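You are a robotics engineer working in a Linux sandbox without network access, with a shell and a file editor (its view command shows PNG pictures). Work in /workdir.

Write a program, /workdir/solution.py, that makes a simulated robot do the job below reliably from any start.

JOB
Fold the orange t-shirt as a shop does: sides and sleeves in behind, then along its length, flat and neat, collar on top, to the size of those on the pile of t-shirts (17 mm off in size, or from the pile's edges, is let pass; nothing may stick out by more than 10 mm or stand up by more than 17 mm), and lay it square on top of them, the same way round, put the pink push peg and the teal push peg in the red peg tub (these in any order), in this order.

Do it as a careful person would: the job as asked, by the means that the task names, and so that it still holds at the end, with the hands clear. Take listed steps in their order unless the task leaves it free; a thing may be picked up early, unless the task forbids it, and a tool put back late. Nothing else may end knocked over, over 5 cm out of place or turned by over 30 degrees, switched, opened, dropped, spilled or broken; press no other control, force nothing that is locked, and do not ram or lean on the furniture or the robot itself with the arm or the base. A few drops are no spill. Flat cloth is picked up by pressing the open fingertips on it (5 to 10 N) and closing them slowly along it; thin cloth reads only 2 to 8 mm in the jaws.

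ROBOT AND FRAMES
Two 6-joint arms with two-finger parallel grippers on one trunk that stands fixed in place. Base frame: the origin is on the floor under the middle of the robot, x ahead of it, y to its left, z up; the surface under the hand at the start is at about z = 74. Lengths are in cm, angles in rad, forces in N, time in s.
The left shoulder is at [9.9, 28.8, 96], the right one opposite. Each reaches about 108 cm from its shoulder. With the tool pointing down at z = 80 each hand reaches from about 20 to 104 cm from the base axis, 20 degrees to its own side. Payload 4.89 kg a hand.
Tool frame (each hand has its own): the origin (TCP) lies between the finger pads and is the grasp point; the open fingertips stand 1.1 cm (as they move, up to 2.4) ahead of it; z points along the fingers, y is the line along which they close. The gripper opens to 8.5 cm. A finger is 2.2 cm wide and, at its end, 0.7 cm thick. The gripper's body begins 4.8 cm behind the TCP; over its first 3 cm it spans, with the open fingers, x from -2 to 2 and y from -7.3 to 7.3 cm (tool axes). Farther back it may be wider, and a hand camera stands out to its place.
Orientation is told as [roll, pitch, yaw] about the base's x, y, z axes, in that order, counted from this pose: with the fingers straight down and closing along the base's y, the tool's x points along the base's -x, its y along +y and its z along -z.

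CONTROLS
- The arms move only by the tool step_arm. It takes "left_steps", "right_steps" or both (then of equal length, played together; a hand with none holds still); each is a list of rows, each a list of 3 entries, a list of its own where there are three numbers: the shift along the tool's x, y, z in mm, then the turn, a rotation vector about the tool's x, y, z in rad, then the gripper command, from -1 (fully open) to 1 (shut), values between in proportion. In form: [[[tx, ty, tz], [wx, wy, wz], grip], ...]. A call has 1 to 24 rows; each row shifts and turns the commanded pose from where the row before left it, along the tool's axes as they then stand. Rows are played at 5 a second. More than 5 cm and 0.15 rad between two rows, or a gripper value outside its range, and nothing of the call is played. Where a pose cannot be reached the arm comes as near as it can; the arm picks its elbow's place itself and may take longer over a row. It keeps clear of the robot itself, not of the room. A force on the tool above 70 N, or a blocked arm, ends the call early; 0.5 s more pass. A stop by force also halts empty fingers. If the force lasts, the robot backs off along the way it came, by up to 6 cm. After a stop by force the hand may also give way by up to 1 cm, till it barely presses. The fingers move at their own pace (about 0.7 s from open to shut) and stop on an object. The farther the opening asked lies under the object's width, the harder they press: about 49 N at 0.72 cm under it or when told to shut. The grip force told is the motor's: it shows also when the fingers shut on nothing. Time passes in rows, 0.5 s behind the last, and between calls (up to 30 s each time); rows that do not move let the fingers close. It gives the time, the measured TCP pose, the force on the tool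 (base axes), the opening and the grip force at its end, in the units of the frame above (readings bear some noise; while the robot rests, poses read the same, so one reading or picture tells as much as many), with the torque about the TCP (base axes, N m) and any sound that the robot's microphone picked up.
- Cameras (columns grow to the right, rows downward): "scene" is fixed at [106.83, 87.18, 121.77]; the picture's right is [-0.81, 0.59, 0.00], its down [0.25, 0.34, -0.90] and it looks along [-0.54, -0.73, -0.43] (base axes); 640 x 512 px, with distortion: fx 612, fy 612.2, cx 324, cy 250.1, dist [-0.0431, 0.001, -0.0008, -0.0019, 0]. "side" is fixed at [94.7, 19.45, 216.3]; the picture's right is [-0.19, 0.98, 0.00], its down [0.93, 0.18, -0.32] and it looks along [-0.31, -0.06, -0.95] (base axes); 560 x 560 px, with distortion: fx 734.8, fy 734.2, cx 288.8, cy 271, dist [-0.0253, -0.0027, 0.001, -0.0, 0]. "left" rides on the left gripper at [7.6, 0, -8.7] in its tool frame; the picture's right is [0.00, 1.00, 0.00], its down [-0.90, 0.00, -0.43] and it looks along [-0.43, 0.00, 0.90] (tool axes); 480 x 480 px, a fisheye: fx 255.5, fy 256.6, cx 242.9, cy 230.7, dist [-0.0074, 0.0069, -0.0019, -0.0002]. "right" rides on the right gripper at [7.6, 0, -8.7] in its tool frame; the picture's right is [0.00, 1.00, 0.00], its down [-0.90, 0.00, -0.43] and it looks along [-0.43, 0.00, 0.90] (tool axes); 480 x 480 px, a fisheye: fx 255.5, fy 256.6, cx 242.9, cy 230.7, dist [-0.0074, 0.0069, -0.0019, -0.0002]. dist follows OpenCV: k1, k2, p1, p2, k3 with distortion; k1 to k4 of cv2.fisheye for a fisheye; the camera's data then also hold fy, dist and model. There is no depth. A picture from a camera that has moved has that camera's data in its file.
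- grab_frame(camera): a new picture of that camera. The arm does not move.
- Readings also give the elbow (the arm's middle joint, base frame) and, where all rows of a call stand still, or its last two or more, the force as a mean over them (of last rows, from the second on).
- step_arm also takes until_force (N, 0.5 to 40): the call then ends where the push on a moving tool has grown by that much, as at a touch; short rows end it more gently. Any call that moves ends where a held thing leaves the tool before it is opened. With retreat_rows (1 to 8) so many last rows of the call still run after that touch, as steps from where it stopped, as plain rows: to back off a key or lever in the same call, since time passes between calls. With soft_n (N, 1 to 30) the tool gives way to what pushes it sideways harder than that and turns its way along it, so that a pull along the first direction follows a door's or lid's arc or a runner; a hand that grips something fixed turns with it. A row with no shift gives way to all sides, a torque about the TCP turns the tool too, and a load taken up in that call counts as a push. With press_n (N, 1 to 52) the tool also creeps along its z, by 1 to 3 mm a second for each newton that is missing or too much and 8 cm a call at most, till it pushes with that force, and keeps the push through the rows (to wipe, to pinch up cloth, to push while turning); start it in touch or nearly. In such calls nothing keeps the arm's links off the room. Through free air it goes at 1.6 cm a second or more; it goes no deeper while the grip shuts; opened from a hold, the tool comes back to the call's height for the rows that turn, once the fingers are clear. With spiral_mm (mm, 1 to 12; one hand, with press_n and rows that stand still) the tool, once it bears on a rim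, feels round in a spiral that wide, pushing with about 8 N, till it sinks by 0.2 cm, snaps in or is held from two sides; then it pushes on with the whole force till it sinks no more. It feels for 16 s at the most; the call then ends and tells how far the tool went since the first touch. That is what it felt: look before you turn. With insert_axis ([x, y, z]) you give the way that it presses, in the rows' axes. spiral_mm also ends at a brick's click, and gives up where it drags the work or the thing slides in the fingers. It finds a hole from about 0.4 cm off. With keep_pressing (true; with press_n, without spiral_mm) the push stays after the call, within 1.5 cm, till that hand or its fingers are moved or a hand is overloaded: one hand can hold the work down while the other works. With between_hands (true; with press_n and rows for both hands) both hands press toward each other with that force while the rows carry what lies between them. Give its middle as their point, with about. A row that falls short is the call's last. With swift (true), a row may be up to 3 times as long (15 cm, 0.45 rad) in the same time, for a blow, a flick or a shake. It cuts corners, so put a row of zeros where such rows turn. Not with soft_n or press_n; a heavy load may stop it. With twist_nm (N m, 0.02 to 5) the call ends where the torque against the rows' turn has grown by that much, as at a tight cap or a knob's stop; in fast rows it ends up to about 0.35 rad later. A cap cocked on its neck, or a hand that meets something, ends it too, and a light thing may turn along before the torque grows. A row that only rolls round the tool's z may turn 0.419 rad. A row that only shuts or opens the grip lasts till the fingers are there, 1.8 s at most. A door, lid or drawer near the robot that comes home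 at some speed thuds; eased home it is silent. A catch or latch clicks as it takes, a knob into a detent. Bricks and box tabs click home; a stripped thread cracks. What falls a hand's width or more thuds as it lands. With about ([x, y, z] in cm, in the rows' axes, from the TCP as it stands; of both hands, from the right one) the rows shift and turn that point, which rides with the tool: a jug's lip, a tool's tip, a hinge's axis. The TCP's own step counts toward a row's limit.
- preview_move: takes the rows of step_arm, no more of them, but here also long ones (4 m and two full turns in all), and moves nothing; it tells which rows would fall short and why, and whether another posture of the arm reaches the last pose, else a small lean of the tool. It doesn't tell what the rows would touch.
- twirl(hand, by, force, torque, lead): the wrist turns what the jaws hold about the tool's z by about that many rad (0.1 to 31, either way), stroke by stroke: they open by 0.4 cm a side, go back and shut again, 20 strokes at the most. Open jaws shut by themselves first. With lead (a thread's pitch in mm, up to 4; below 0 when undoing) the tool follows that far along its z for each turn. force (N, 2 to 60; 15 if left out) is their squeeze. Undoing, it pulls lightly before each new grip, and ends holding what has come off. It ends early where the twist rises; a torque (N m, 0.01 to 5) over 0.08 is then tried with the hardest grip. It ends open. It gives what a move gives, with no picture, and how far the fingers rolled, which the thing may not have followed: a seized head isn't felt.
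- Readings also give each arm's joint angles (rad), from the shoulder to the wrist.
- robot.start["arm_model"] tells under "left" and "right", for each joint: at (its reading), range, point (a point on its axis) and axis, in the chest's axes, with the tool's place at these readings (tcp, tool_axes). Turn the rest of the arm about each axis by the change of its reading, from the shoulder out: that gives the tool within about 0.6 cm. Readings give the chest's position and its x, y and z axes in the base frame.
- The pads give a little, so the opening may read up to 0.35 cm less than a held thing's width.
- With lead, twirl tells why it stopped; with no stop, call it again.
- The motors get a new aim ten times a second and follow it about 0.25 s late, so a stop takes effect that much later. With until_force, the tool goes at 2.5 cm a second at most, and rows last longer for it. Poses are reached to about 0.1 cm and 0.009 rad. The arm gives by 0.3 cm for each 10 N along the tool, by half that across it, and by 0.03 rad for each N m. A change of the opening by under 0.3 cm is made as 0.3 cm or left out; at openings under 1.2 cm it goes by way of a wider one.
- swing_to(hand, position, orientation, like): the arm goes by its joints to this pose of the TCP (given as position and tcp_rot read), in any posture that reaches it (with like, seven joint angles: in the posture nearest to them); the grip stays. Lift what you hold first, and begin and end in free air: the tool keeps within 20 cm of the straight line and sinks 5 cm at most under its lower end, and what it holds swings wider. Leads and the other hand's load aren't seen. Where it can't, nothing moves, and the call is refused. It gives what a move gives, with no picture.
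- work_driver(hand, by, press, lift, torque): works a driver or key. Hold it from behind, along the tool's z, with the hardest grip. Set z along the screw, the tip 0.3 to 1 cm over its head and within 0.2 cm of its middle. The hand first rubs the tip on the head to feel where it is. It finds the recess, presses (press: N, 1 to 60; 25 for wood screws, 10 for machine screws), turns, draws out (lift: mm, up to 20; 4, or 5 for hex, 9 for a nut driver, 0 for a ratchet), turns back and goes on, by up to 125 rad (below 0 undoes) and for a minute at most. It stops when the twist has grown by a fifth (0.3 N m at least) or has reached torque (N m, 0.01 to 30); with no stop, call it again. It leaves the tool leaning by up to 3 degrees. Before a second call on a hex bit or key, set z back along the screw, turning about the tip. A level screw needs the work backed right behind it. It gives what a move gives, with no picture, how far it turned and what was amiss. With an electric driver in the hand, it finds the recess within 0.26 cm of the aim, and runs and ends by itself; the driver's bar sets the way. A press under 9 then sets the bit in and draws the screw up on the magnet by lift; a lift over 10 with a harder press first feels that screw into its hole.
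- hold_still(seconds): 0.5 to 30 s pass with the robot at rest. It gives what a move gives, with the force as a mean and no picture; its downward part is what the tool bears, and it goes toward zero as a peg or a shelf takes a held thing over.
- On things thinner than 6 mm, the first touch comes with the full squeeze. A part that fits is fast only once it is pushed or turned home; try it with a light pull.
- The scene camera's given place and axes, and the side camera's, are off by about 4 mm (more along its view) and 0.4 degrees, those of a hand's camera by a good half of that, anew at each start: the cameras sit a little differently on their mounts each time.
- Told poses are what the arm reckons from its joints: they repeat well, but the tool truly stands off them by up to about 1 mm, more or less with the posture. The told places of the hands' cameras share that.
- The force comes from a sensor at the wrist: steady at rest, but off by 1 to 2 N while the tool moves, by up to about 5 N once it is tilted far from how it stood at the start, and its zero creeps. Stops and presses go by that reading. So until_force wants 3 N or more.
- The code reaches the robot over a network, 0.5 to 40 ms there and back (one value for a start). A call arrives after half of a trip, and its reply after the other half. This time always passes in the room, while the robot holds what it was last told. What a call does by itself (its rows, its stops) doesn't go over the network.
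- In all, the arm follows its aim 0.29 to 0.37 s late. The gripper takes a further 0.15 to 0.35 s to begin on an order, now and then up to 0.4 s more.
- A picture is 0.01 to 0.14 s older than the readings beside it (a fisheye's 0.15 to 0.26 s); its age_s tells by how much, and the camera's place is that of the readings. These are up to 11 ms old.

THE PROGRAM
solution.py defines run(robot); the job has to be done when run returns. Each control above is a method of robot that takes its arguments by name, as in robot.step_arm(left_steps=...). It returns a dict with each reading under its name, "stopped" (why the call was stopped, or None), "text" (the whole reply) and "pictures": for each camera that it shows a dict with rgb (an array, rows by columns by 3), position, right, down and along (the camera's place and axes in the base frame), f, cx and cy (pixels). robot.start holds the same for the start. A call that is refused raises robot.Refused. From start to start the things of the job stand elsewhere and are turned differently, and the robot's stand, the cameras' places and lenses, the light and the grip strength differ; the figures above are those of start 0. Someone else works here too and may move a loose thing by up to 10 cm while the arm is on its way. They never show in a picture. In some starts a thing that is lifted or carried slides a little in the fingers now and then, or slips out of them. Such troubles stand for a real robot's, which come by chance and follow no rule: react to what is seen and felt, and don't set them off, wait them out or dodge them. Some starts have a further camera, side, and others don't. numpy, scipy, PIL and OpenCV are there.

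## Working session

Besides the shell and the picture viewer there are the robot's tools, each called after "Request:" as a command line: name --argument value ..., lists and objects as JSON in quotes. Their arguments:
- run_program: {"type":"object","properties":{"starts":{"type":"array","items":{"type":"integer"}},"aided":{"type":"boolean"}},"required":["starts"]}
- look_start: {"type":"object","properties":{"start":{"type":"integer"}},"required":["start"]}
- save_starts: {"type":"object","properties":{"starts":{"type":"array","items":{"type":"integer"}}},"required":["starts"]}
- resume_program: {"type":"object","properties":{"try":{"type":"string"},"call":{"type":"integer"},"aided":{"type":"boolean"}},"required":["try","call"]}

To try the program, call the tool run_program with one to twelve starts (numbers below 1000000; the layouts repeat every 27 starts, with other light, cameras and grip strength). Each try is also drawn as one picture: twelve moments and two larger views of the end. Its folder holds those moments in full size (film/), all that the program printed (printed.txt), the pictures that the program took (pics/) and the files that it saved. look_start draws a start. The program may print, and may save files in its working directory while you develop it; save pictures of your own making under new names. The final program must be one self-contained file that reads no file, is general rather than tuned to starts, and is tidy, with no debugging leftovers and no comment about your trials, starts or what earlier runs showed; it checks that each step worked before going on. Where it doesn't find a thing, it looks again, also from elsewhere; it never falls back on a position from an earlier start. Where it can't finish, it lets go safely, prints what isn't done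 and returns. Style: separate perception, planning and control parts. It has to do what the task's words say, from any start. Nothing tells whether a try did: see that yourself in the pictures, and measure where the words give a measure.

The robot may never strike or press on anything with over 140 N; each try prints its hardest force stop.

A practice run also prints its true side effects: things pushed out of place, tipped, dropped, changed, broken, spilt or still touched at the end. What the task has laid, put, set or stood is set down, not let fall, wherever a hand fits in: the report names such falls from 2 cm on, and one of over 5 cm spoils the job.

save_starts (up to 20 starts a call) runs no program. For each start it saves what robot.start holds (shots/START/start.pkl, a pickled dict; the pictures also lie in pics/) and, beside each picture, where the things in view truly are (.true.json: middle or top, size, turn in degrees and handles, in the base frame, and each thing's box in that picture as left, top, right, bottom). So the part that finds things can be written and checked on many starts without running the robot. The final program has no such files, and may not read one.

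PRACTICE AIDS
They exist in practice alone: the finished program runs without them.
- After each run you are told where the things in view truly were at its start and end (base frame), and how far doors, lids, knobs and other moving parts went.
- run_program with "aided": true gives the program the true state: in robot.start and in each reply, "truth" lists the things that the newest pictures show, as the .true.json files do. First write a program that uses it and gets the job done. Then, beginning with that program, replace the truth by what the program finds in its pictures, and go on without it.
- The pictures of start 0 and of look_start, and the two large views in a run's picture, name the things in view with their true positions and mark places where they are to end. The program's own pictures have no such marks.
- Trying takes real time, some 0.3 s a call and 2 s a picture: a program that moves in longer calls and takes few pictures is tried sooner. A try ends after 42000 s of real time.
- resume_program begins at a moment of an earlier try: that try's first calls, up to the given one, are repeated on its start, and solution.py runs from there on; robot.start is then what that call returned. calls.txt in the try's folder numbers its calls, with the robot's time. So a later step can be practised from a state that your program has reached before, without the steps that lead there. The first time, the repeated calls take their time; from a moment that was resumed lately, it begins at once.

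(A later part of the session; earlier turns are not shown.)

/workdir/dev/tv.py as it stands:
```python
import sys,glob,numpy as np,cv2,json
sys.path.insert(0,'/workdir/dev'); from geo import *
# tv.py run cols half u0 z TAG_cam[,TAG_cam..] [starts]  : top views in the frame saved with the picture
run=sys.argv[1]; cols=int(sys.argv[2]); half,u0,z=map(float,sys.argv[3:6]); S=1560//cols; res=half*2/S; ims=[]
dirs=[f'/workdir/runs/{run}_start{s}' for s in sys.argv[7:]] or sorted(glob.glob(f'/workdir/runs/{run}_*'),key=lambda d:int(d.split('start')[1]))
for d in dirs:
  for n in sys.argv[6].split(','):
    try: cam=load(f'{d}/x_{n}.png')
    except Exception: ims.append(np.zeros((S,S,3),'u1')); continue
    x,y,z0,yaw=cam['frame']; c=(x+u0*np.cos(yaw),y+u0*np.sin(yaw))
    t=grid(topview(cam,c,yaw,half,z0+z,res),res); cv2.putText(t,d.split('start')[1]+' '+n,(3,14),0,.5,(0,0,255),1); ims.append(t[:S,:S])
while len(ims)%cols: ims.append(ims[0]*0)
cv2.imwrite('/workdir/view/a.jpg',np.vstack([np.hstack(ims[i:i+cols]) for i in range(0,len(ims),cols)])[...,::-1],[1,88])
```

Request:
run_program --starts '[5,32,59,0,20,13,7,17,24,2,9,1]' --aided true

```text
start 5: the program ran to its end; ended at 206 s after 155 calls; force stops 0; side effects: none; picture: runs/016_start5/film.png
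truly, at the start (base frame, cm): orange t-shirt middle [68.6, 5.1, 74.2], its own corners (two of the hem, then the upper outer ends) [[43.6, 18.8, 74.2], [47.7, -14.3, 74.2], [83.1, -18.6, 74.3], [76.9, 31.5, 74.3]], the middle of its top edge [88.7, 7.5, 74.2], 100% lying open; pink push peg middle [56.0, 49.1, 74.8], turned -80.0 degrees; red peg tub top [77.8, 42.5, 74.4], turned -104.0 degrees; teal push peg middle [64.8, -17.4, 74.8], turned -157.0 degrees; red peg tub middle [77.8, 42.5, 76.5], turned -104.0 degrees; folded blue t-shirt middle [65.6, -40.3, 79.2], turned -60.0 degrees; folded yellow t-shirt middle [65.8, -40.0, 77.1], turned -59.0 degrees
truly, at the end (base frame, cm): orange t-shirt middle [64.6, -41.0, 81.4], its own corners (two of the hem, then the upper outer ends) [[71.8, -30.4, 82.2], [75.1, -37.4, 81.5], [63.0, -35.5, 81.7], [66.1, -44.5, 81.4]], the middle of its top edge [72.7, -35.4, 80.9], 29% lying open; pink push peg middle [75.7, 43.1, 75.2], turned 76.0 degrees; red peg tub top [77.8, 42.5, 74.4], turned -104.0 degrees; teal push peg middle [79.3, 41.9, 75.2], turned -104.0 degrees; folded blue t-shirt middle [65.6, -40.3, 79.2], turned -60.0 degrees; folded yellow t-shirt middle [65.8, -40.0, 77.1], turned -59.0 degrees; folded green t-shirt middle [65.7, -40.9, 75.0], turned -62.0 degrees; red peg tub middle [77.8, 42.5, 76.5], turned -104.0 degrees

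start 32: the program ran to its end; ended at 208 s after 155 calls; force stops 0; side effects: none; picture: runs/016_start32/film.png
truly, at the start (base frame, cm): orange t-shirt middle [68.6, 5.1, 74.2], its own corners (two of the hem, then the upper outer ends) [[43.6, 18.8, 74.2], [47.6, -14.3, 74.2], [83.1, -18.6, 74.3], [76.9, 31.5, 74.3]], the middle of its top edge [88.7, 7.5, 74.2], 100% lying open; pink push peg middle [56.0, 49.1, 74.8], turned -80.0 degrees; red peg tub top [77.9, 42.5, 74.4], turned -104.0 degrees; teal push peg middle [64.8, -17.4, 74.8], turned -157.0 degrees; red peg tub middle [77.9, 42.5, 76.5], turned -104.0 degrees; folded blue t-shirt middle [65.6, -40.3, 79.2], turned -60.0 degrees; folded yellow t-shirt middle [65.8, -40.1, 77.1], turned -59.0 degrees; folded green t-shirt middle [65.6, -40.9, 75.0], turned -62.0 degrees
truly, at the end (base frame, cm): orange t-shirt middle [64.3, -41.2, 81.3], its own corners (two of the hem, then the upper outer ends) [[71.6, -31.2, 81.6], [74.6, -39.7, 81.8], [63.1, -35.3, 81.7], [67.0, -45.0, 81.8]], the middle of its top edge [73.1, -36.1, 81.1], 29% lying open; pink push peg middle [76.1, 42.9, 75.2], turned 76.0 degrees; red peg tub top [77.9, 42.5, 74.4], turned -104.0 degrees; teal push peg middle [79.8, 41.8, 75.2], turned -104.0 degrees; folded blue t-shirt middle [65.6, -40.3, 79.2], turned -60.0 degrees; folded yellow t-shirt middle [65.8, -40.1, 77.1], turned -59.0 degrees; folded green t-shirt middle [65.6, -40.9, 75.0], turned -62.0 degrees; red peg tub middle [77.9, 42.5, 76.5], turned -104.0 degrees

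start 59: the program ran to its end; ended at 223 s after 158 calls; force stops 0; side effects: none; picture: runs/016_start59/film.png
truly, at the start (base frame, cm): orange t-shirt middle [68.6, 5.1, 74.2], its own corners (two of the hem, then the upper outer ends) [[43.6, 18.8, 74.2], [47.6, -14.3, 74.2], [83.1, -18.6, 74.3], [76.9, 31.5, 74.3]], the middle of its top edge [88.7, 7.5, 74.2], 100% lying open; pink push peg middle [56.0, 49.1, 74.8], turned -80.0 degrees; red peg tub top [77.9, 42.5, 74.4], turned -104.0 degrees; teal push peg middle [64.8, -17.4, 74.8], turned -157.0 degrees; folded blue t-shirt middle [65.6, -40.3, 79.2], turned -60.0 degrees; folded yellow t-shirt middle [65.8, -40.1, 77.1], turned -59.0 degrees; folded green t-shirt middle [65.6, -40.9, 75.0], turned -62.0 degrees; red peg tub middle [77.9, 42.5, 76.5], turned -104.0 degrees
truly, at the end (base frame, cm): orange t-shirt middle [64.9, -41.2, 81.8], its own corners (two of the hem, then the upper outer ends) [[69.3, -30.6, 81.6], [73.1, -37.3, 82.3], [62.5, -34.1, 81.5], [70.4, -46.5, 82.1]], the middle of its top edge [72.4, -32.9, 82.5], 24% lying open; pink push peg middle [76.0, 42.9, 75.2], turned 77.0 degrees; red peg tub top [77.9, 42.5, 74.4], turned -104.0 degrees; teal push peg middle [79.6, 41.8, 75.2], turned -103.0 degrees; folded blue t-shirt middle [65.6, -40.3, 79.2], turned -60.0 degrees; folded yellow t-shirt middle [65.8, -40.1, 77.1], turned -59.0 degrees; folded green t-shirt middle [65.6, -40.9, 75.0], turned -62.0 degrees; red peg tub middle [77.9, 42.5, 76.5], turned -104.0 degrees

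start 0: the program ran to its end; ended at 80 s after 62 calls; force stops 0; side effects: none; picture: runs/016_start0/film.png
truly, at the start (base frame, cm): orange t-shirt middle [72.7, 5.3, 74.2], its own corners (two of the hem, then the upper outer ends) [[47.7, 19.0, 74.2], [51.7, -14.0, 74.2], [87.1, -18.4, 74.3], [81.1, 31.7, 74.3]], the middle of its top edge [92.8, 7.7, 74.2], 100% lying open; pink push peg middle [55.0, 38.9, 74.8], turned 28.0 degrees; red peg tub top [71.6, 47.3, 74.4], turned -126.0 degrees; teal push peg middle [51.9, -24.8, 74.8], turned -50.0 degrees; red peg tub middle [71.6, 47.3, 76.5], turned -126.0 degrees
truly, at the end (base frame, cm): orange t-shirt middle [63.1, 5.6, 74.5], its own corners (two of the hem, then the upper outer ends) [[85.7, 10.5, 74.5], [85.2, 0.0, 75.8], [51.7, 9.7, 75.3], [54.5, 26.6, 74.4]], the middle of its top edge [43.8, 3.8, 72.5], 70% lying open; pink push peg middle [55.0, 38.9, 74.8], turned 28.0 degrees; red peg tub top [71.6, 47.3, 74.4], turned -126.0 degrees; teal push peg middle [51.9, -24.8, 74.8], turned -50.0 degrees; red peg tub middle [71.6, 47.3, 76.5], turned -126.0 degrees; folded blue t-shirt middle [73.6, -40.4, 79.2], turned -60.0 degrees; folded yellow t-shirt middle [73.7, -40.1, 77.1], turned -58.0 degrees; folded green t-shirt middle [73.6, -40.9, 75.0], turned -61.0 degrees
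Stopped because an edge of the shirt is not where it should be. Not done: folding the shirt onto the pile; putting the pink peg in the tub; putting the teal peg in the tub.

start 20: the program ran to its end; ended at 214 s after 156 calls; force stops 0; side effects: none; picture: runs/016_start20/film.png
truly, at the start (base frame, cm): orange t-shirt middle [79.6, 4.4, 74.2], its own corners (two of the hem, then the upper outer ends) [[55.3, 19.3, 74.2], [57.8, -13.9, 74.2], [92.9, -19.9, 74.3], [89.2, 30.4, 74.3]], the middle of its top edge [99.8, 5.9, 74.2], 100% lying open; pink push peg middle [55.5, 46.5, 74.8], turned 155.0 degrees; red peg tub top [79.0, 42.2, 74.4], turned -111.0 degrees; teal push peg middle [48.1, -26.5, 74.8], turned -82.0 degrees; red peg tub middle [79.0, 42.2, 76.5], turned -111.0 degrees; folded blue t-shirt middle [70.1, -34.0, 79.2], turned -91.0 degrees; folded yellow t-shirt middle [70.7, -33.5, 77.1], turned -90.0 degrees; folded green t-shirt middle [70.1, -34.3, 75.0], turned -93.0 degrees
truly, at the end (base frame, cm): orange t-shirt middle [69.1, -33.4, 81.7], its own corners (two of the hem, then the upper outer ends) [[80.5, -31.8, 82.5], [78.4, -41.5, 81.1], [69.9, -33.8, 80.8], [70.7, -40.5, 82.5]], the middle of its top edge [79.3, -35.0, 81.4], 26% lying open; pink push peg middle [77.2, 42.8, 75.2], turned -110.0 degrees; red peg tub top [79.0, 42.2, 74.4], turned -111.0 degrees; teal push peg middle [80.8, 41.5, 75.2], turned 70.0 degrees; folded blue t-shirt middle [70.1, -34.0, 79.2], turned -91.0 degrees; folded yellow t-shirt middle [70.7, -33.5, 77.1], turned -90.0 degrees; folded green t-shirt middle [70.1, -34.3, 75.0], turned -93.0 degrees; red peg tub middle [79.0, 42.2, 76.5], turned -111.0 degrees

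start 13: the program ran to its end; ended at 81 s after 61 calls; force stops 0; side effects: none; picture: runs/016_start13/film.png
truly, at the start (base frame, cm): orange t-shirt middle [73.6, 0.1, 74.2], its own corners (two of the hem, then the upper outer ends) [[48.6, 13.8, 74.2], [52.6, -19.3, 74.2], [88.1, -23.6, 74.3], [81.9, 26.5, 74.3]], the middle of its top edge [93.7, 2.5, 74.2], 100% lying open; pink push peg middle [65.1, 23.0, 74.8], turned 18.0 degrees; red peg tub top [73.7, 40.9, 74.4], turned -101.0 degrees; teal push peg middle [58.5, -38.5, 74.8], turned 85.0 degrees; red peg tub middle [73.7, 40.9, 76.5], turned -101.0 degrees; folded blue t-shirt middle [76.8, -43.2, 79.2], turned -59.0 degrees; folded yellow t-shirt middle [76.9, -43.0, 77.1], turned -58.0 degrees
truly, at the end (base frame, cm): orange t-shirt middle [60.3, -4.5, 74.8], its own corners (two of the hem, then the upper outer ends) [[82.7, -4.6, 75.0], [76.8, -4.1, 74.5], [49.6, -20.5, 75.2], [49.4, -7.4, 76.1]], the middle of its top edge [45.2, -3.9, 70.7], 49% lying open; pink push peg middle [65.1, 23.0, 74.8], turned 18.0 degrees; red peg tub top [73.7, 40.9, 74.4], turned -101.0 degrees; teal push peg middle [58.5, -38.5, 74.8], turned 85.0 degrees; folded blue t-shirt middle [76.8, -43.2, 79.2], turned -59.0 degrees; folded yellow t-shirt middle [76.9, -43.0, 77.1], turned -58.0 degrees; red peg tub middle [73.7, 40.9, 76.5], turned -101.0 degrees; folded green t-shirt middle [76.8, -43.8, 75.0], turned -61.0 degrees
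Stopped because an edge of the shirt is not where it should be. Not done: folding the shirt onto the pile; putting the pink peg in the tub; putting the teal peg in the tub.

start 7: the program ran to its end; ended at 76 s after 61 calls; force stops 0; side effects: none; picture: runs/016_start7/film.png
truly, at the start (base frame, cm): orange t-shirt middle [72.5, -3.7, 74.2], its own corners (two of the hem, then the upper outer ends) [[46.7, 8.5, 74.2], [52.7, -24.3, 74.2], [88.3, -26.5, 74.3], [79.2, 23.2, 74.3]], the middle of its top edge [92.5, 0.0, 74.2], 100% lying open; pink push peg middle [50.5, 42.0, 74.8], turned 116.0 degrees; red peg tub top [56.1, 25.1, 74.4], turned -108.0 degrees; teal push peg middle [48.3, -32.7, 74.8], turned 98.0 degrees; red peg tub middle [56.1, 25.1, 76.5], turned -108.0 degrees; folded blue t-shirt middle [72.8, -46.8, 79.2], turned -70.0 degrees; folded yellow t-shirt middle [73.1, -46.4, 77.1], turned -69.0 degrees; folded green t-shirt middle [72.8, -46.9, 75.0], turned -71.0 degrees
truly, at the end (base frame, cm): orange t-shirt middle [58.1, 5.1, 74.7], its own corners (two of the hem, then the upper outer ends) [[80.7, 6.9, 75.7], [80.0, -0.4, 76.6], [46.8, 9.2, 76.3], [46.0, 0.4, 74.5]], the middle of its top edge [39.0, 4.7, 72.4], 53% lying open; pink push peg middle [50.5, 42.0, 74.8], turned 116.0 degrees; red peg tub top [56.1, 25.1, 74.4], turned -108.0 degrees; teal push peg middle [48.3, -32.7, 74.8], turned 98.0 degrees; folded blue t-shirt middle [72.8, -46.8, 79.2], turned -70.0 degrees; folded yellow t-shirt middle [73.1, -46.4, 77.1], turned -69.0 degrees; folded green t-shirt middle [72.8, -46.9, 75.0], turned -71.0 degrees; red peg tub middle [56.1, 25.1, 76.5], turned -108.0 degrees
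Stopped because an edge of the shirt is not where it should be. Not done: folding the shirt onto the pile; putting the pink peg in the tub; putting the teal peg in the tub.

start 17: the program ran to its end; ended at 133 s after 85 calls; force stops 0; side effects: none; picture: runs/016_start17/film.png
truly, at the start (base frame, cm): orange t-shirt middle [83.6, 10.1, 74.2], its own corners (two of the hem, then the upper outer ends) [[58.6, 23.8, 74.2], [62.7, -9.3, 74.2], [98.1, -13.6, 74.3], [91.9, 36.5, 74.3]], the middle of its top edge [103.7, 12.5, 74.2], 100% lying open; pink push peg middle [66.5, 52.4, 74.8], turned -91.0 degrees; red peg tub top [77.3, 46.5, 74.4], turned -94.0 degrees; teal push peg middle [66.5, -18.8, 74.8], turned 10.0 degrees; red peg tub middle [77.3, 46.5, 76.5], turned -94.0 degrees; folded blue t-shirt middle [73.8, -36.4, 79.2], turned -92.0 degrees
truly, at the end (base frame, cm): orange t-shirt middle [72.6, 3.1, 74.7], its own corners (two of the hem, then the upper outer ends) [[94.4, 6.8, 75.5], [94.4, 4.8, 75.7], [62.7, 9.4, 76.4], [61.2, -4.5, 75.4]], the middle of its top edge [54.0, 0.0, 72.5], 45% lying open; pink push peg middle [66.5, 52.4, 74.8], turned -91.0 degrees; red peg tub top [77.3, 46.5, 74.4], turned -94.0 degrees; teal push peg middle [67.0, -53.8, 74.8], turned 0.0 degrees; folded blue t-shirt middle [73.8, -36.4, 79.2], turned -92.0 degrees; red peg tub middle [77.3, 46.5, 76.5], turned -94.0 degrees; folded yellow t-shirt middle [74.4, -36.0, 77.1], turned -91.0 degrees; folded green t-shirt middle [73.8, -36.8, 75.0], turned -94.0 degrees
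Stopped because the cloth could not be pinched. Not done: folding the shirt onto the pile; putting the pink peg in the tub; putting the teal peg in the tub.

start 24: the program ran to its end; ended at 183 s after 120 calls; force stops 0; side effects: kaos pile was pushed out of place; picture: runs/016_start24/film.png
truly, at the start (base frame, cm): orange t-shirt middle [82.5, -6.8, 74.2], its own corners (two of the hem, then the upper outer ends) [[57.0, 6.0, 74.2], [62.3, -26.9, 74.2], [97.8, -29.9, 74.3], [89.8, 19.9, 74.3]], the middle of its top edge [102.5, -3.6, 74.2], 100% lying open; pink push peg middle [66.0, 20.9, 74.8], turned -38.0 degrees; red peg tub top [74.3, 35.6, 74.4], turned -85.0 degrees; teal push peg middle [60.8, -52.0, 74.8], turned -127.0 degrees; red peg tub middle [74.3, 35.6, 76.5], turned -85.0 degrees
truly, at the end (base frame, cm): orange t-shirt middle [60.3, -4.7, 75.2], its own corners (two of the hem, then the upper outer ends) [[50.6, -0.9, 74.5], [50.3, -8.8, 74.8], [58.1, 0.3, 75.0], [56.4, -9.5, 74.6]], the middle of its top edge [49.1, -5.1, 72.8], 28% lying open; pink push peg middle [66.0, 20.9, 74.8], turned -38.0 degrees; red peg tub top [74.3, 35.6, 74.4], turned -85.0 degrees; teal push peg middle [60.8, -52.0, 74.8], turned -127.0 degrees; red peg tub middle [74.3, 35.6, 76.5], turned -85.0 degrees
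Stopped because an edge of the shirt is not where it should be. Not done: folding the shirt onto the pile; putting the pink peg in the tub; putting the teal peg in the tub.
Not done: the pile is not back in its place.

start 2: the program ran to its end; ended at 271 s after 200 calls; force stops 0; side effects: none; picture: runs/016_start2/film.png
truly, at the start (base frame, cm): orange t-shirt middle [68.9, -13.9, 74.2], its own corners (two of the hem, then the upper outer ends) [[44.7, 1.1, 74.2], [47.0, -32.1, 74.2], [82.1, -38.2, 74.3], [78.6, 12.1, 74.3]], the middle of its top edge [89.1, -12.4, 74.2], 100% lying open; pink push peg middle [53.2, 23.7, 74.8], turned -131.0 degrees; red peg tub top [73.1, 31.5, 74.4], turned -103.0 degrees; teal push peg middle [51.4, -42.7, 74.8], turned 15.0 degrees; red peg tub middle [73.1, 31.5, 76.5], turned -103.0 degrees
truly, at the end (base frame, cm): orange t-shirt middle [71.7, -49.2, 81.4], its own corners (two of the hem, then the upper outer ends) [[83.5, -52.4, 82.0], [79.5, -56.5, 81.5], [74.1, -45.7, 81.6], [71.2, -55.4, 81.8]], the middle of its top edge [80.8, -53.1, 81.4], 27% lying open; pink push peg middle [71.2, 31.9, 75.2], turned -103.0 degrees; red peg tub top [73.1, 31.5, 74.4], turned -103.0 degrees; teal push peg middle [74.9, 31.2, 75.2], turned 78.0 degrees; folded blue t-shirt middle [72.7, -50.3, 79.2], turned -114.0 degrees; folded yellow t-shirt middle [73.2, -49.8, 77.1], turned -113.0 degrees; folded green t-shirt middle [72.6, -49.8, 75.0], turned -115.0 degrees; red peg tub middle [73.1, 31.5, 76.5], turned -103.0 degrees

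start 9: the program ran to its end; ended at 304 s after 210 calls; force stops 0; side effects: none; picture: runs/016_start9/film.png
truly, at the start (base frame, cm): orange t-shirt middle [81.4, -0.5, 74.2], its own corners (two of the hem, then the upper outer ends) [[55.9, 12.3, 74.2], [61.1, -20.6, 74.2], [96.7, -23.6, 74.3], [88.8, 26.2, 74.3]], the middle of its top edge [101.4, 2.7, 74.2], 100% lying open; pink push peg middle [62.9, 42.0, 74.8], turned 11.0 degrees; red peg tub top [78.0, 37.9, 74.4], turned -97.0 degrees; teal push peg middle [67.1, -23.3, 74.8], turned 24.0 degrees; red peg tub middle [78.0, 37.9, 76.5], turned -97.0 degrees
truly, at the end (base frame, cm): orange t-shirt middle [75.2, -45.8, 81.2], its own corners (two of the hem, then the upper outer ends) [[77.6, -42.1, 84.5], [77.8, -47.4, 80.9], [78.6, -57.6, 74.1], [75.3, -49.4, 81.3]], the middle of its top edge [78.3, -43.0, 84.0], 27% lying open; pink push peg middle [75.6, 38.6, 75.2], turned 83.0 degrees; red peg tub top [78.0, 37.9, 74.4], turned -97.0 degrees; teal push peg middle [79.4, 38.0, 75.2], turned 83.0 degrees; folded blue t-shirt middle [78.8, -47.2, 79.2], turned -79.0 degrees; folded yellow t-shirt middle [79.3, -46.0, 77.1], turned -78.0 degrees; folded green t-shirt middle [79.0, -45.8, 75.0], turned -80.0 degrees; red peg tub middle [78.0, 37.9, 76.5], turned -97.0 degrees
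Not done: the pile is not back in its place.

start 1: the program ran to its end; ended at 280 s after 202 calls; force stops 0; side effects: none; picture: runs/016_start1/film.png
truly, at the start (base frame, cm): orange t-shirt middle [82.5, -3.8, 74.2], its own corners (two of the hem, then the upper outer ends) [[57.1, 9.2, 74.2], [62.1, -23.7, 74.2], [97.6, -27.1, 74.3], [90.1, 22.8, 74.3]], the middle of its top edge [102.6, -0.8, 74.2], 100% lying open; pink push peg middle [60.3, 28.2, 74.8], turned -85.0 degrees; red peg tub top [74.8, 27.7, 74.4], turned -103.0 degrees; teal push peg middle [63.2, -50.1, 74.8], turned 142.0 degrees; red peg tub middle [74.8, 27.7, 76.5], turned -103.0 degrees; folded blue t-shirt middle [83.4, -40.8, 79.2], turned -98.0 degrees; folded yellow t-shirt middle [84.0, -40.9, 77.1], turned -97.0 degrees; folded green t-shirt middle [83.3, -41.7, 75.0], turned -100.0 degrees
truly, at the end (base frame, cm): orange t-shirt middle [80.1, -40.1, 81.3], its own corners (two of the hem, then the upper outer ends) [[91.2, -36.6, 81.7], [89.7, -47.0, 81.2], [81.4, -36.9, 81.4], [80.8, -45.3, 81.4]], the middle of its top edge [90.4, -41.6, 80.9], 30% lying open; pink push peg middle [73.4, 28.3, 75.2], turned 78.0 degrees; red peg tub top [74.8, 27.7, 74.4], turned -103.0 degrees; teal push peg middle [77.1, 27.3, 75.2], turned -104.0 degrees; folded blue t-shirt middle [82.3, -40.4, 79.2], turned -97.0 degrees; folded yellow t-shirt middle [82.9, -40.4, 77.1], turned -96.0 degrees; folded green t-shirt middle [82.6, -40.3, 75.0], turned -97.0 degrees
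```

```bash
cd /workdir; ls runs | tail -14; for s in 5 32 59 0 20 13 7 17 24 2 9 1; do echo "=== $s"; grep -E '^(\{|# |measured|measure |TROUBLE|SHORT|pile|plan)' runs/016_start$s/log.txt | cut -c1-330; done > /tmp/all.txt; wc /tmp/all.txt; head -c 14000 /tmp/all.txt
```

```text
015_start5
015_start7
016_start0
016_start1
016_start13
016_start17
016_start2
016_start20
016_start24
016_start32
016_start5
016_start59
016_start7
016_start9
  266  8287 47025 /tmp/all.txt
=== 5
{}
plan right -1 [80.64  3.88 74.  ] edge 40.65 0.001 shirt [45.25  2.32 74.  ] 0.116
# A1 T504 own [[36.9, -13.6, 0.2], [33.1, 16.9, 0.4], [-2.9, 21.1, 0.2], [3.6, -26.4, 0.2]] cor [[-2.9, 21.1, 0.2], [3.6, -26.4, 0.2], [36.9, -13.6, 0.2], [33.1, 16.9, 0.4]] neck [-8.2, -2.4, 0.2] mid [11.9, -0.5, 0.3] top 1.9 1.0
# A2 T970 own [[1.2, -35.0, 10.7], [2.3, -38.2, 30.2], [36.2, -30.6, 21.9], [34.3, -26.1, 2.0]] cor [[1.2, -34.8, 11.9], [2.4, -38.3, 31.4], [44.9, -26.1, 21.6], [44.2, -24.5, 32.3]] neck [43.3, -26.2, 27.0] mid [24.0, -30.7, 23.9] top 36.9 0.13
# A3 T1423 own [[0.4, -15.8, 0.2], [0.7, 2.2, 1.4], [35.5, -6.3, 1.1], [34.4, -24.5, 0.1]] cor [[0.4, -15.9, 1.3], [34.4, -24.5, 0.1], [42.7, 8.1, 1.9], [0.7, 8.2, 1.9]] neck [42.6, -0.3, -2.0] mid [23.6, -3.3, 0.4] top 2.3 0.75
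measured A4 [ 0.71 -0.17] -0.2 hem 16.2 cuff [ 29.65 -23.05] 148 None
# A4 T1542 own [[0.4, -15.9, 0.2], [0.8, 2.1, 1.5], [35.5, -6.4, 0.9], [34.4, -24.5, 0.1]] cor [[1.0, 9.0, 0.6], [0.4, -16.0, 1.3], [34.4, -24.5, 0.1], [43.0, 8.1, 0.3]] neck [42.3, -0.4, -2.3] mid [23.6, -3.3, 0.4] top 1.7 0.76
# B1 T1738 own [[1.4, -13.1, 0.2], [0.8, 2.0, 1.7], [35.2, -6.9, 0.9], [34.8, -22.7, 0.6]] cor [[0.5, -13.2, 0.1], [35.3, -22.6, 0.1], [43.0, 7.6, 0.3], [1.0, 8.9, 0.4]] neck [42.2, -1.0, -2.2] mid [23.4, -3.5, 0.4] top 1.8 0.72
# B2 T1870 own [[0.8, -10.3, 3.8], [0.8, 2.0, 1.7], [35.2, -6.9, 0.8], [35.0, -9.6, 11.5]] cor [[1.0, 8.9, 0.4], [0.5, -11.5, 1.9], [41.2, -9.8, -0.5], [43.0, 7.6, 0.3]] neck [42.3, -1.0, -2.0] mid [23.3, -2.1, 1.7] top 12.4 0.56
# B3 T1983 own [[0.8, -6.8, 1.8], [0.8, 2.0, 1.7], [35.3, -6.8, 0.6], [34.6, 3.1, 1.2]] cor [[1.0, 8.9, 0.4], [0.6, -9.8, 0.2], [41.3, -9.5, -0.3], [43.0, 7.6, 0.3]] neck [42.2, -1.0, -2.2] mid [23.4, -0.8, 0.7] top 4.3 0.51
measured B4 [ 0.87 -0.78] 1.0 w [19.9  19.52 19.15 18.39] skew 0.10 None
# B4 T2058 own [[0.8, -6.5, 1.3], [0.8, 2.3, 1.9], [35.2, -6.0, 1.0], [34.4, 3.1, 1.6]] cor [[1.0, 8.9, 0.4], [0.7, -10.6, 1.0], [41.4, -9.4, -0.5], [42.4, 8.7, 0.2]] neck [42.0, -0.9, -2.4] mid [23.4, -0.7, 0.7] top 3.7 0.54
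# C1 T2175 own [[2.9, -6.4, 0.9], [1.5, 2.7, 1.8], [34.8, -5.9, 1.0], [34.0, 3.2, 1.6]] cor [[2.9, 8.8, 0.1], [3.1, -10.6, 0.1], [41.2, -9.2, -0.2], [42.0, 8.9, 0.6]] neck [42.0, -0.7, -1.9] mid [23.2, -0.6, 0.7] top 3.7 0.51
# C2 T2285 own [[20.8, -6.5, 16.6], [19.9, 3.0, 17.4], [34.8, -5.9, 1.0], [34.0, 3.2, 1.6]] cor [[19.8, 9.5, 1.7], [19.0, -10.0, 2.1], [41.2, -9.3, -0.2], [42.0, 8.9, 0.5]] neck [41.9, -0.7, -1.9] mid [27.0, -0.4, 4.0] top 18.0 0.31
# C3 T2398 own [[38.5, -6.2, 3.1], [38.1, 3.2, 4.4], [34.8, -5.8, 0.6], [33.5, 3.6, 1.5]] cor [[22.5, 8.6, 1.4], [23.3, -9.3, 1.5], [41.3, -9.2, 0.5], [41.8, 9.0, 0.8]] neck [42.3, -0.7, -1.4] mid [31.9, -0.4, 1.3] top 4.5 0.26
measured C4 [22.41 -0.5 ] 2.2 w [20.05 19.45 18.85 17.64] skew 0.33 ('edge', np.float64(40.61), -0.002)
# C4 T2490 own [[43.1, -6.4, 0.9], [43.0, 3.0, 0.6], [34.8, -5.9, 0.7], [33.5, 3.6, 1.6]] cor [[22.5, 8.6, 1.4], [23.3, -9.3, 1.4], [42.7, -8.0, 2.2], [41.8, 9.0, 0.6]] neck [42.1, -0.7, -1.7] mid [32.0, -0.4, 1.2] top 4.4 0.26
# T0 T2534 own [[42.8, -6.7, 1.2], [43.0, 3.0, 0.5], [34.8, -5.8, 0.6], [33.4, 3.6, 1.6]] cor [[22.5, 8.6, 1.3], [23.3, -9.3, 1.4], [41.1, -9.3, -0.1], [41.8, 9.0, 0.6]] neck [42.1, -0.7, -1.7] mid [32.0, -0.4, 1.2] top 4.4 0.26
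# T1 T2627 own [[42.7, -6.1, 3.0], [43.5, 3.0, 1.4], [35.5, -5.7, 0.7], [34.5, 3.7, 1.5]] cor [[23.7, 9.0, 1.7], [23.9, -8.9, 1.5], [42.1, -9.0, 3.9], [42.4, 9.0, 3.8]] neck [43.3, -0.8, 0.8] mid [32.9, -0.2, 1.3] top 4.4 0.25
# T2 T2986 own [[-14.7, 6.4, 30.9], [-15.5, -2.9, 30.3], [-13.7, 5.8, 21.3], [-13.2, -3.8, 20.6]] cor [[-11.1, -10.1, 13.0], [-9.4, 9.2, 13.3], [-14.2, 9.6, 30.0], [-14.5, -9.0, 20.6]] neck [-16.0, 0.7, 29.8] mid [-13.0, 0.1, 20.0] top 31.5 0.09
# T3 T3219 own [[4.6, 6.3, 11.3], [6.4, -2.3, 11.0], [0.3, 5.7, 7.6], [-1.7, -3.7, 7.5]] cor [[5.3, -9.4, 7.5], [5.3, 9.9, 7.4], [-10.1, 8.8, 8.1], [-10.3, -9.2, 7.3]] neck [5.2, 0.8, 10.8] mid [-1.5, 0.1, 7.7] top 12.1 0.24
# T4 T3320 own [[10.3, 5.7, 2.0], [9.7, -2.0, 1.3], [0.1, 5.7, 1.5], [-1.7, -3.7, 1.2]] cor [[10.1, -9.1, 0.0], [10.4, 9.2, 0.0], [-9.5, 9.5, 2.2], [-10.4, -9.3, 1.0]] neck [8.6, 0.9, 0.7] mid [-1.2, 0.1, 1.2] top 3.7 0.29
pile ([65.6, -40.3, 79.2], 30.0) [ 65.73 -40.48  80.2 ] 29.87841415405275
# T5 T3328 own [[10.3, 5.7, 2.0], [9.7, -2.0, 1.3], [0.1, 5.7, 1.5], [-1.7, -3.7, 1.2]] cor [[10.1, -9.1, 0.0], [10.4, 9.2, 0.0], [-9.5, 9.5, 2.2], [-10.4, -9.3, 1.0]] neck [8.6, 0.9, 0.7] mid [-1.2, 0.1, 1.2] top 3.7 0.29
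# T6 T3337 own [[10.3, 5.7, 2.0], [9.7, -2.0, 1.3], [0.1, 5.7, 1.5], [-1.7, -3.7, 1.2]] cor [[10.1, -9.1, 0.0], [10.4, 9.2, 0.0], [-9.5, 9.5, 2.2], [-10.4, -9.3, 1.0]] neck [8.6, 0.9, 0.7] mid [-1.2, 0.1, 1.2] top 3.7 0.29
=== 32
{'B': {'inset': -1.0}, 'C': {'inset': -1.0}, 'T': {'bite': 0.8}}
plan right -1 [81.15  3.83 74.  ] edge 41.15 -0.0 shirt [45.47  2.34 74.  ] 0.118
# A1 T775 own [[37.4, -13.7, 0.2], [33.5, 16.7, 0.7], [-2.4, 21.1, 0.3], [4.1, -26.4, 0.2]] cor [[-2.4, 21.1, 0.3], [4.1, -26.4, 0.2], [37.4, -13.7, 0.2], [33.5, 16.7, 0.7]] neck [-7.7, -2.3, 0.2] mid [12.3, -0.6, 0.3] top 1.9 1.0
# A2 T1392 own [[1.5, -37.0, 10.8], [2.1, -38.3, 30.3], [35.7, -30.6, 22.0], [34.6, -27.3, 2.4]] cor [[1.5, -36.3, 34.8], [2.2, -38.4, 31.5], [44.8, -26.3, 22.2], [44.0, -24.9, 32.9]] neck [43.0, -26.3, 27.5] mid [23.9, -30.9, 24.2] top 37.1 0.12
# A3 T1910 own [[0.1, -15.9, 0.2], [0.4, 2.1, 1.5], [35.0, -6.7, 0.9], [34.4, -25.0, 0.2]] cor [[0.1, -16.0, 1.3], [34.4, -25.0, 0.2], [42.5, 8.0, 1.8], [0.2, 8.0, 2.0]] neck [42.7, -0.5, -1.3] mid [23.3, -3.4, 0.4] top 2.4 0.75
measured A4 [ 0.28 -0.19] -0.9 hem 16.0 cuff [ 29.9  -22.54] 148 None
# A4 T2003 own [[0.1, -15.9, 0.2], [0.4, 2.4, 1.8], [35.0, -6.8, 0.8], [34.4, -25.0, 0.2]] cor [[0.1, -16.0, 1.3], [34.4, -25.0, 0.2], [42.6, 7.9, 0.9], [0.3, 8.6, 1.2]] neck [42.5, -0.6, -1.5] mid [23.3, -3.4, 0.4] top 1.9 0.77
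# B1 T2129 own [[0.5, -14.1, 0.7], [0.4, 2.1, 1.8], [34.7, -7.1, 0.8], [33.9, -23.8, 1.1]] cor [[0.3, -14.7, 0.1], [33.9, -23.8, 1.1], [42.6, 7.5, 1.0], [0.6, 8.7, 0.4]] neck [42.5, -1.1, -1.4] mid [23.2, -3.6, 0.4] top 1.9 0.73
# B2 T2214 own [[0.6, -9.6, 5.2], [0.4, 2.2, 1.8], [34.7, -7.1, 0.8], [34.7, -10.5, 12.1]] cor [[0.2, -11.2, 2.0], [41.6, -10.6, 0.5], [42.6, 7.5, 1.0], [0.2, 8.5, 1.0]] neck [42.5, -1.1, -1.4] mid [23.1, -2.3, 1.6] top 12.8 0.57
# B3 T2293 own [[0.6, -5.2, 1.8], [0.4, 2.3, 1.8], [34.7, -6.9, 0.9], [34.6, 2.8, 1.6]] cor [[0.2, 8.5, 1.0], [0.2, -9.8, 0.9], [41.9, -9.5, 0.1], [42.6, 7.5, 0.9]] neck [42.3, -1.0, -1.5] mid [23.1, -0.8, 0.7] top 4.4 0.53
measured B4 [ 0.24 -0.8 ] 0.1 w [19.6  19.24 18.88 18.16] skew 0.07 None
# B4 T2352 own [[0.5, -5.2, 1.4], [0.4, 2.3, 1.8], [34.8, -7.0, 0.8], [33.4, 3.9, 1.7]] cor [[0.2, 8.5, 1.0], [0.2, -10.1, 0.6], [41.9, -9.6, -0.1], [42.6, 7.5, 0.9]] neck [42.3, -1.0, -1.5] mid [23.0, -0.9, 0.6] top 2.7 0.54
# C1 T2453 own [[1.6, -5.8, 1.5], [0.7, 2.6, 1.8], [34.4, -6.9, 0.8], [32.8, 4.0, 1.7]] cor [[1.5, 8.2, 0.9], [1.4, -9.7, 0.5], [41.6, -9.5, 0.1], [42.1, 7.7, 1.1]] neck [42.1, -0.9, -1.1] mid [22.7, -0.8, 0.6] top 2.7 0.53
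# C2 T2559 own [[20.9, -6.0, 17.8], [20.4, 2.8, 17.9], [34.4, -6.9, 0.8], [32.8, 4.0, 1.7]] cor [[17.7, 8.3, 1.9], [18.0, -10.6, 2.1], [41.6, -9.5, 0.1], [42.1, 7.7, 1.1]] neck [42.1, -0.9, -1.1] mid [26.4, -0.8, 3.8] top 18.2 0.32
# C3 T2678 own [[39.5, -6.0, 3.2], [40.7, 2.8, 2.1], [34.4, -6.9, 0.6], [32.9, 4.1, 1.0]] cor [[22.3, 8.9, 1.8], [22.0, -10.5, 0.8], [41.7, -9.5, 0.2], [41.9, 7.8, 1.2]] neck [42.2, -0.8, -0.9] mid [31.2, -0.8, 1.2] top 3.5 0.27
measured C4 [21.28 -0.76] -0.7 w [20.17 19.54 18.91 17.66] skew -0.07 ('edge', np.float64(41.06), -0.001)
# C4 T2818 own [[42.0, -6.7, -0.4], [41.2, 3.0, 0.8], [34.4, -6.9, 0.6], [32.8, 4.1, 1.1]] cor [[22.3, 8.9, 1.8], [22.0, -10.5, 0.8], [42.0, -10.3, 1.9], [40.9, 9.1, 2.2]] neck [41.9, -0.8, -1.3] mid [31.3, -0.8, 1.1] top 3.5 0.27
# T0 T2863 own [[42.0, -6.7, -0.4], [41.2, 3.0, 0.8], [34.4, -6.9, 0.6], [32.8, 4.1, 1.1]] cor [[22.3, 8.9, 1.8], [22.0, -10.5, 0.7], [41.9, -10.3, 1.9], [40.9, 9.1, 2.2]] neck [42.0, -0.8, -1.3] mid [31.3, -0.8, 1.1] top 3.5 0.27
# T1 T2982 own [[41.9, -6.2, 2.1], [41.2, 3.5, 1.0], [34.8, -6.9, 0.6], [33.2, 4.1, 1.0]] cor [[22.1, 8.2, 0.9], [22.4, -10.5, 1.1], [41.4, -10.1, 3.3], [41.0, 8.8, 2.9]] neck [42.4, -0.7, 0.9] mid [31.7, -0.8, 1.2] top 3.9 0.27
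# T2 T3339 own [[-15.2, 5.2, 30.6], [-15.4, -4.3, 28.8], [-13.7, 5.7, 21.9], [-13.2, -5.0, 20.4]] cor [[-9.9, -10.2, 12.9], [-9.2, 9.5, 12.6], [-14.3, 9.4, 30.8], [-14.2, -10.0, 30.5]] neck [-16.3, -0.4, 29.6] mid [-12.7, -0.2, 19.9] top 31.6 0.1
# T3 T3518 own [[4.4, 5.2, 10.5], [4.9, -4.0, 9.5], [0.7, 5.6, 7.6], [-1.0, -4.9, 7.7]] cor [[5.7, -9.9, 9.5], [5.5, 9.8, 7.7], [-10.7, 9.6, 7.3], [-10.4, -9.8, 7.1]] neck [3.9, -0.3, 10.1] mid [-1.7, -0.1, 7.5] top 11.6 0.25
# T4 T3583 own [[9.9, 4.7, 1.4], [8.2, -4.1, 1.6], [0.5, 5.5, 1.5], [-1.0, -4.8, 1.6]] cor [[10.1, -9.3, 0.5], [10.0, 9.3, 0.4], [-10.8, 9.7, 1.0], [-10.4, -9.8, 0.9]] neck [8.7, -0.2, 0.9] mid [-1.4, -0.2, 1.1] top 3.1 0.29
pile ([65.6, -40.3, 79.2], 30.0) [ 65.45 -40.33  80.2 ] 30.566192626953114
# T5 T3589 own [[9.9, 4.7, 1.4], [8.2, -4.1, 1.6], [0.5, 5.5, 1.5], [-1.0, -4.8, 1.6]] cor [[10.1, -9.3, 0.5], [10.0, 9.3, 0.4], [-10.8, 9.7, 1.0], [-10.4, -9.8, 0.9]] neck [8.7, -0.2, 0.9] mid [-1.4, -0.2, 1.1] top 3.1 0.29
# T6 T3598 own [[9.9, 4.7, 1.4], [8.2, -4.1, 1.6], [0.5, 5.5, 1.5], [-1.0, -4.8, 1.6]] cor [[10.1, -9.3, 0.5], [10.0, 9.3, 0.4], [-10.8, 9.7, 1.0], [-10.4, -9.8, 0.9]] neck [8.7, -0.2, 0.9] mid [-1.4, -0.2, 1.1] top 3.1 0.29
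=== 59
{'B': {'along': 1, 'inset': 0.3, 'roll': 0.0}, 'C': {'inset': -1.4, 'jaws': 3.2}, 'T': {'last': -0.3}}
plan right -1 [80.76  5.35 74.  ] edge 40.78 0.004 shirt [45.59  2.18 74.  ] 0.125
# A1 T624 own [[37.0, -12.2, 0.2], [32.8, 17.6, 0.9], [-2.2, 22.8, 0.3], [3.7, -24.9, 0.3]] cor [[-2.2, 22.8, 0.3], [3.7, -24.9, 0.3], [37.0, -12.2, 0.2], [32.8, 17.6, 0.9]] neck [-8.0, -0.9, 0.2] mid [12.1, 0.9, 0.3] top 1.9 0.99
# A2 T1061 own [[1.2, -36.7, 10.6], [2.7, -37.6, 31.3], [35.0, -31.0, 22.0], [33.7, -26.0, 2.2]] cor [[1.1, -36.5, 11.8], [1.5, -37.8, 12.6], [44.3, -25.0, 21.7], [43.6, -24.0, 32.3]] neck [42.8, -25.7, 27.0] mid [23.5, -30.7, 24.1] top 36.9 0.13
SHORT 53.3 24 ['clock: 37.5', 'left hand out of reach, approached as far as the arm can: row 1 (row 1: the arm would meet the other arm; short by 0.9 cm and 0.017 rad)', "left joints allow a turn about the tool's z of: [0.175, -5.934]", "right joints allow a turn about the tool's z of: [2.269, -1.92]"]
SHORT 53.8 24 ['clock: 38.4', 'left hand out of reach, approached as far as the arm can: row 1 (row 1: the arm would meet the other arm; short by 1.1 cm and 0.017 rad)', "left joints allow a turn about the tool's z of: [0.0, -5.934]", "right joints allow a turn about the tool's z of: [2.269, 0.0]"]
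# A3 T1531 own [[-0.1, -16.0, 0.2], [1.1, 3.3, 0.7], [34.2, -6.5, 0.9], [33.9, -24.7, 0.1]] cor [[-0.1, -16.0, 0.2], [33.9, -24.7, 0.1], [42.9, 7.6, -0.1], [0.3, 8.1, 1.8]] neck [42.6, -0.5, -1.4] mid [23.0, -3.2, 0.4] top 2.3 0.77
measured A4 [-0.   0.4] -1.1 hem 16.9 cuff [ 29.54 -23.28] 145 None
# A4 T1664 own [[-0.1, -16.0, 0.2], [1.0, 3.2, 0.7], [34.2, -6.5, 0.8], [33.9, -24.7, 0.1]] cor [[-0.1, -16.0, 0.2], [33.9, -24.7, 0.1], [42.6, 8.1, 0.6], [0.6, 9.1, 1.5]] neck [42.4, -0.5, -1.7] mid [23.0, -3.2, 0.4] top 2.1 0.77
# B1 T2099 own [[1.0, -16.1, 0.1], [0.5, 2.7, 0.7], [33.1, -7.7, 0.9], [32.8, -24.6, 0.1]] cor [[1.0, -16.1, 0.1], [32.2, -25.2, 0.1], [41.9, 6.7, 0.8], [-0.0, 8.7, 1.4]] neck [41.7, -1.9, -1.2] mid [22.3, -4.1, 0.4] top 2.1 0.75
# B2 T2211 own [[1.1, -9.6, 5.8], [0.2, 3.4, 0.7], [32.8, -7.8, 0.9], [32.4, -9.2, 12.0]] cor [[1.1, -9.6, 5.8], [40.9, -9.5, 1.0], [41.8, 6.4, 0.8], [0.0, 9.3, 1.3]] neck [41.7, -2.3, -1.0] mid [22.2, -1.8, 2.4] top 14.6 0.52
# B3 T2308 own [[1.1, -3.0, 0.8], [0.2, 3.6, 0.7], [32.7, -6.6, 1.9], [32.1, 4.2, 0.8]] cor [[-0.9, -4.1, 1.3], [43.0, -7.2, 0.4], [41.8, 6.4, 0.8], [0.0, 9.5, 1.3]] neck [41.6, -2.2, -1.1] mid [22.1, 0.6, 0.8] top 3.0 0.44
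measured B4 [-1.01  2.06] -3.1 w [15.93 15.86 15.79 15.65] skew -0.24 None
# B4 T2396 own [[1.0, 1.4, 2.8], [0.2, 3.6, 0.7], [32.8, -6.7, 1.8], [32.0, 8.6, 3.2]] cor [[-1.0, -4.1, 1.3], [43.0, -7.3, 0.3], [41.8, 6.4, 0.8], [0.0, 9.5, 1.3]] neck [41.6, -2.2, -1.1] mid [22.1, 0.8, 0.8] top 3.9 0.45
# C1 T2514 own [[0.7, 2.4, 3.7], [0.2, 3.5, 0.8], [32.3, -6.8, 1.8], [31.7, 8.5, 3.2]] cor [[1.4, -4.5, 0.0], [42.6, -7.5, 0.4], [41.4, 6.3, 1.0], [1.6, 8.9, 0.8]] neck [41.3, -2.4, -0.8] mid [21.8, 0.7, 0.8] top 4.0 0.43
# C2 T2623 own [[25.3, -5.8, 14.5], [20.8, 2.6, 16.8], [32.3, -6.9, 1.7], [31.6, 8.4, 3.3]] cor [[15.9, 7.8, 3.6], [17.2, -7.2, 3.7], [42.6, -7.5, 0.4], [41.4, 6.3, 1.0]] neck [41.3, -2.4, -0.8] mid [25.6, 0.3, 3.8] top 18.5 0.28
# C3 T2747 own [[39.1, -6.3, 1.4], [39.2, 1.9, 1.1], [32.4, -7.2, 1.1], [32.5, 8.0, 1.8]] cor [[21.1, 8.4, 2.0], [20.8, -7.6, 1.6], [42.7, -7.4, 0.2], [41.4, 6.3, 1.1]] neck [41.4, -2.4, -0.8] mid [30.2, 0.1, 1.4] top 4.0 0.24
measured C4 [20.05  0.53] -0.3 w [16.92 16.63 16.35 15.78] skew -0.08 ('edge', np.float64(40.75), 0.005)
# C4 T2879 own [[39.4, -6.1, 1.4], [39.3, 1.7, 1.0], [32.4, -7.1, 1.2], [32.6, 8.1, 1.9]] cor [[21.0, 8.5, 1.6], [20.7, -7.6, 1.4], [42.7, -7.3, -0.1], [41.5, 6.5, 0.5]] neck [41.3, -2.4, -0.8] mid [30.2, 0.1, 1.4] top 4.1 0.24
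SHORT 3.6 8 ['clock: 117.5', "left hand out of reach, approached as far as the arm can: row 6 (row 6: the arm would meet the robot's body; short by 0.7 cm and 0.0 rad)", "left joints allow a turn about the tool's z of: [1.745, -4.189]", "right joints allow a turn about the tool's z of: [4.014, -1.92]"]
# T0 T2944 own [[39.4, -6.1, 1.4], [39.3, 1.9, 1.1], [32.4, -7.1, 1.2], [32.5, 8.1, 1.9]] cor [[21.0, 8.5, 1.6], [20.7, -7.6, 1.4], [42.6, -7.4, -0.1], [41.5, 6.5, 0.6]] neck [41.3, -2.4, -0.8] mid [30.2, 0.1, 1.4] top 4.1 0.24
# T1 T3034 own [[40.0, -6.0, 1.3], [40.3, 1.8, 1.0], [3
```

```bash
cd /workdir; python3 dev/tv.py 016 4 18 0 1.5 T4_right 5 32 59 20 2 9 1
```

```text
(no output)
```

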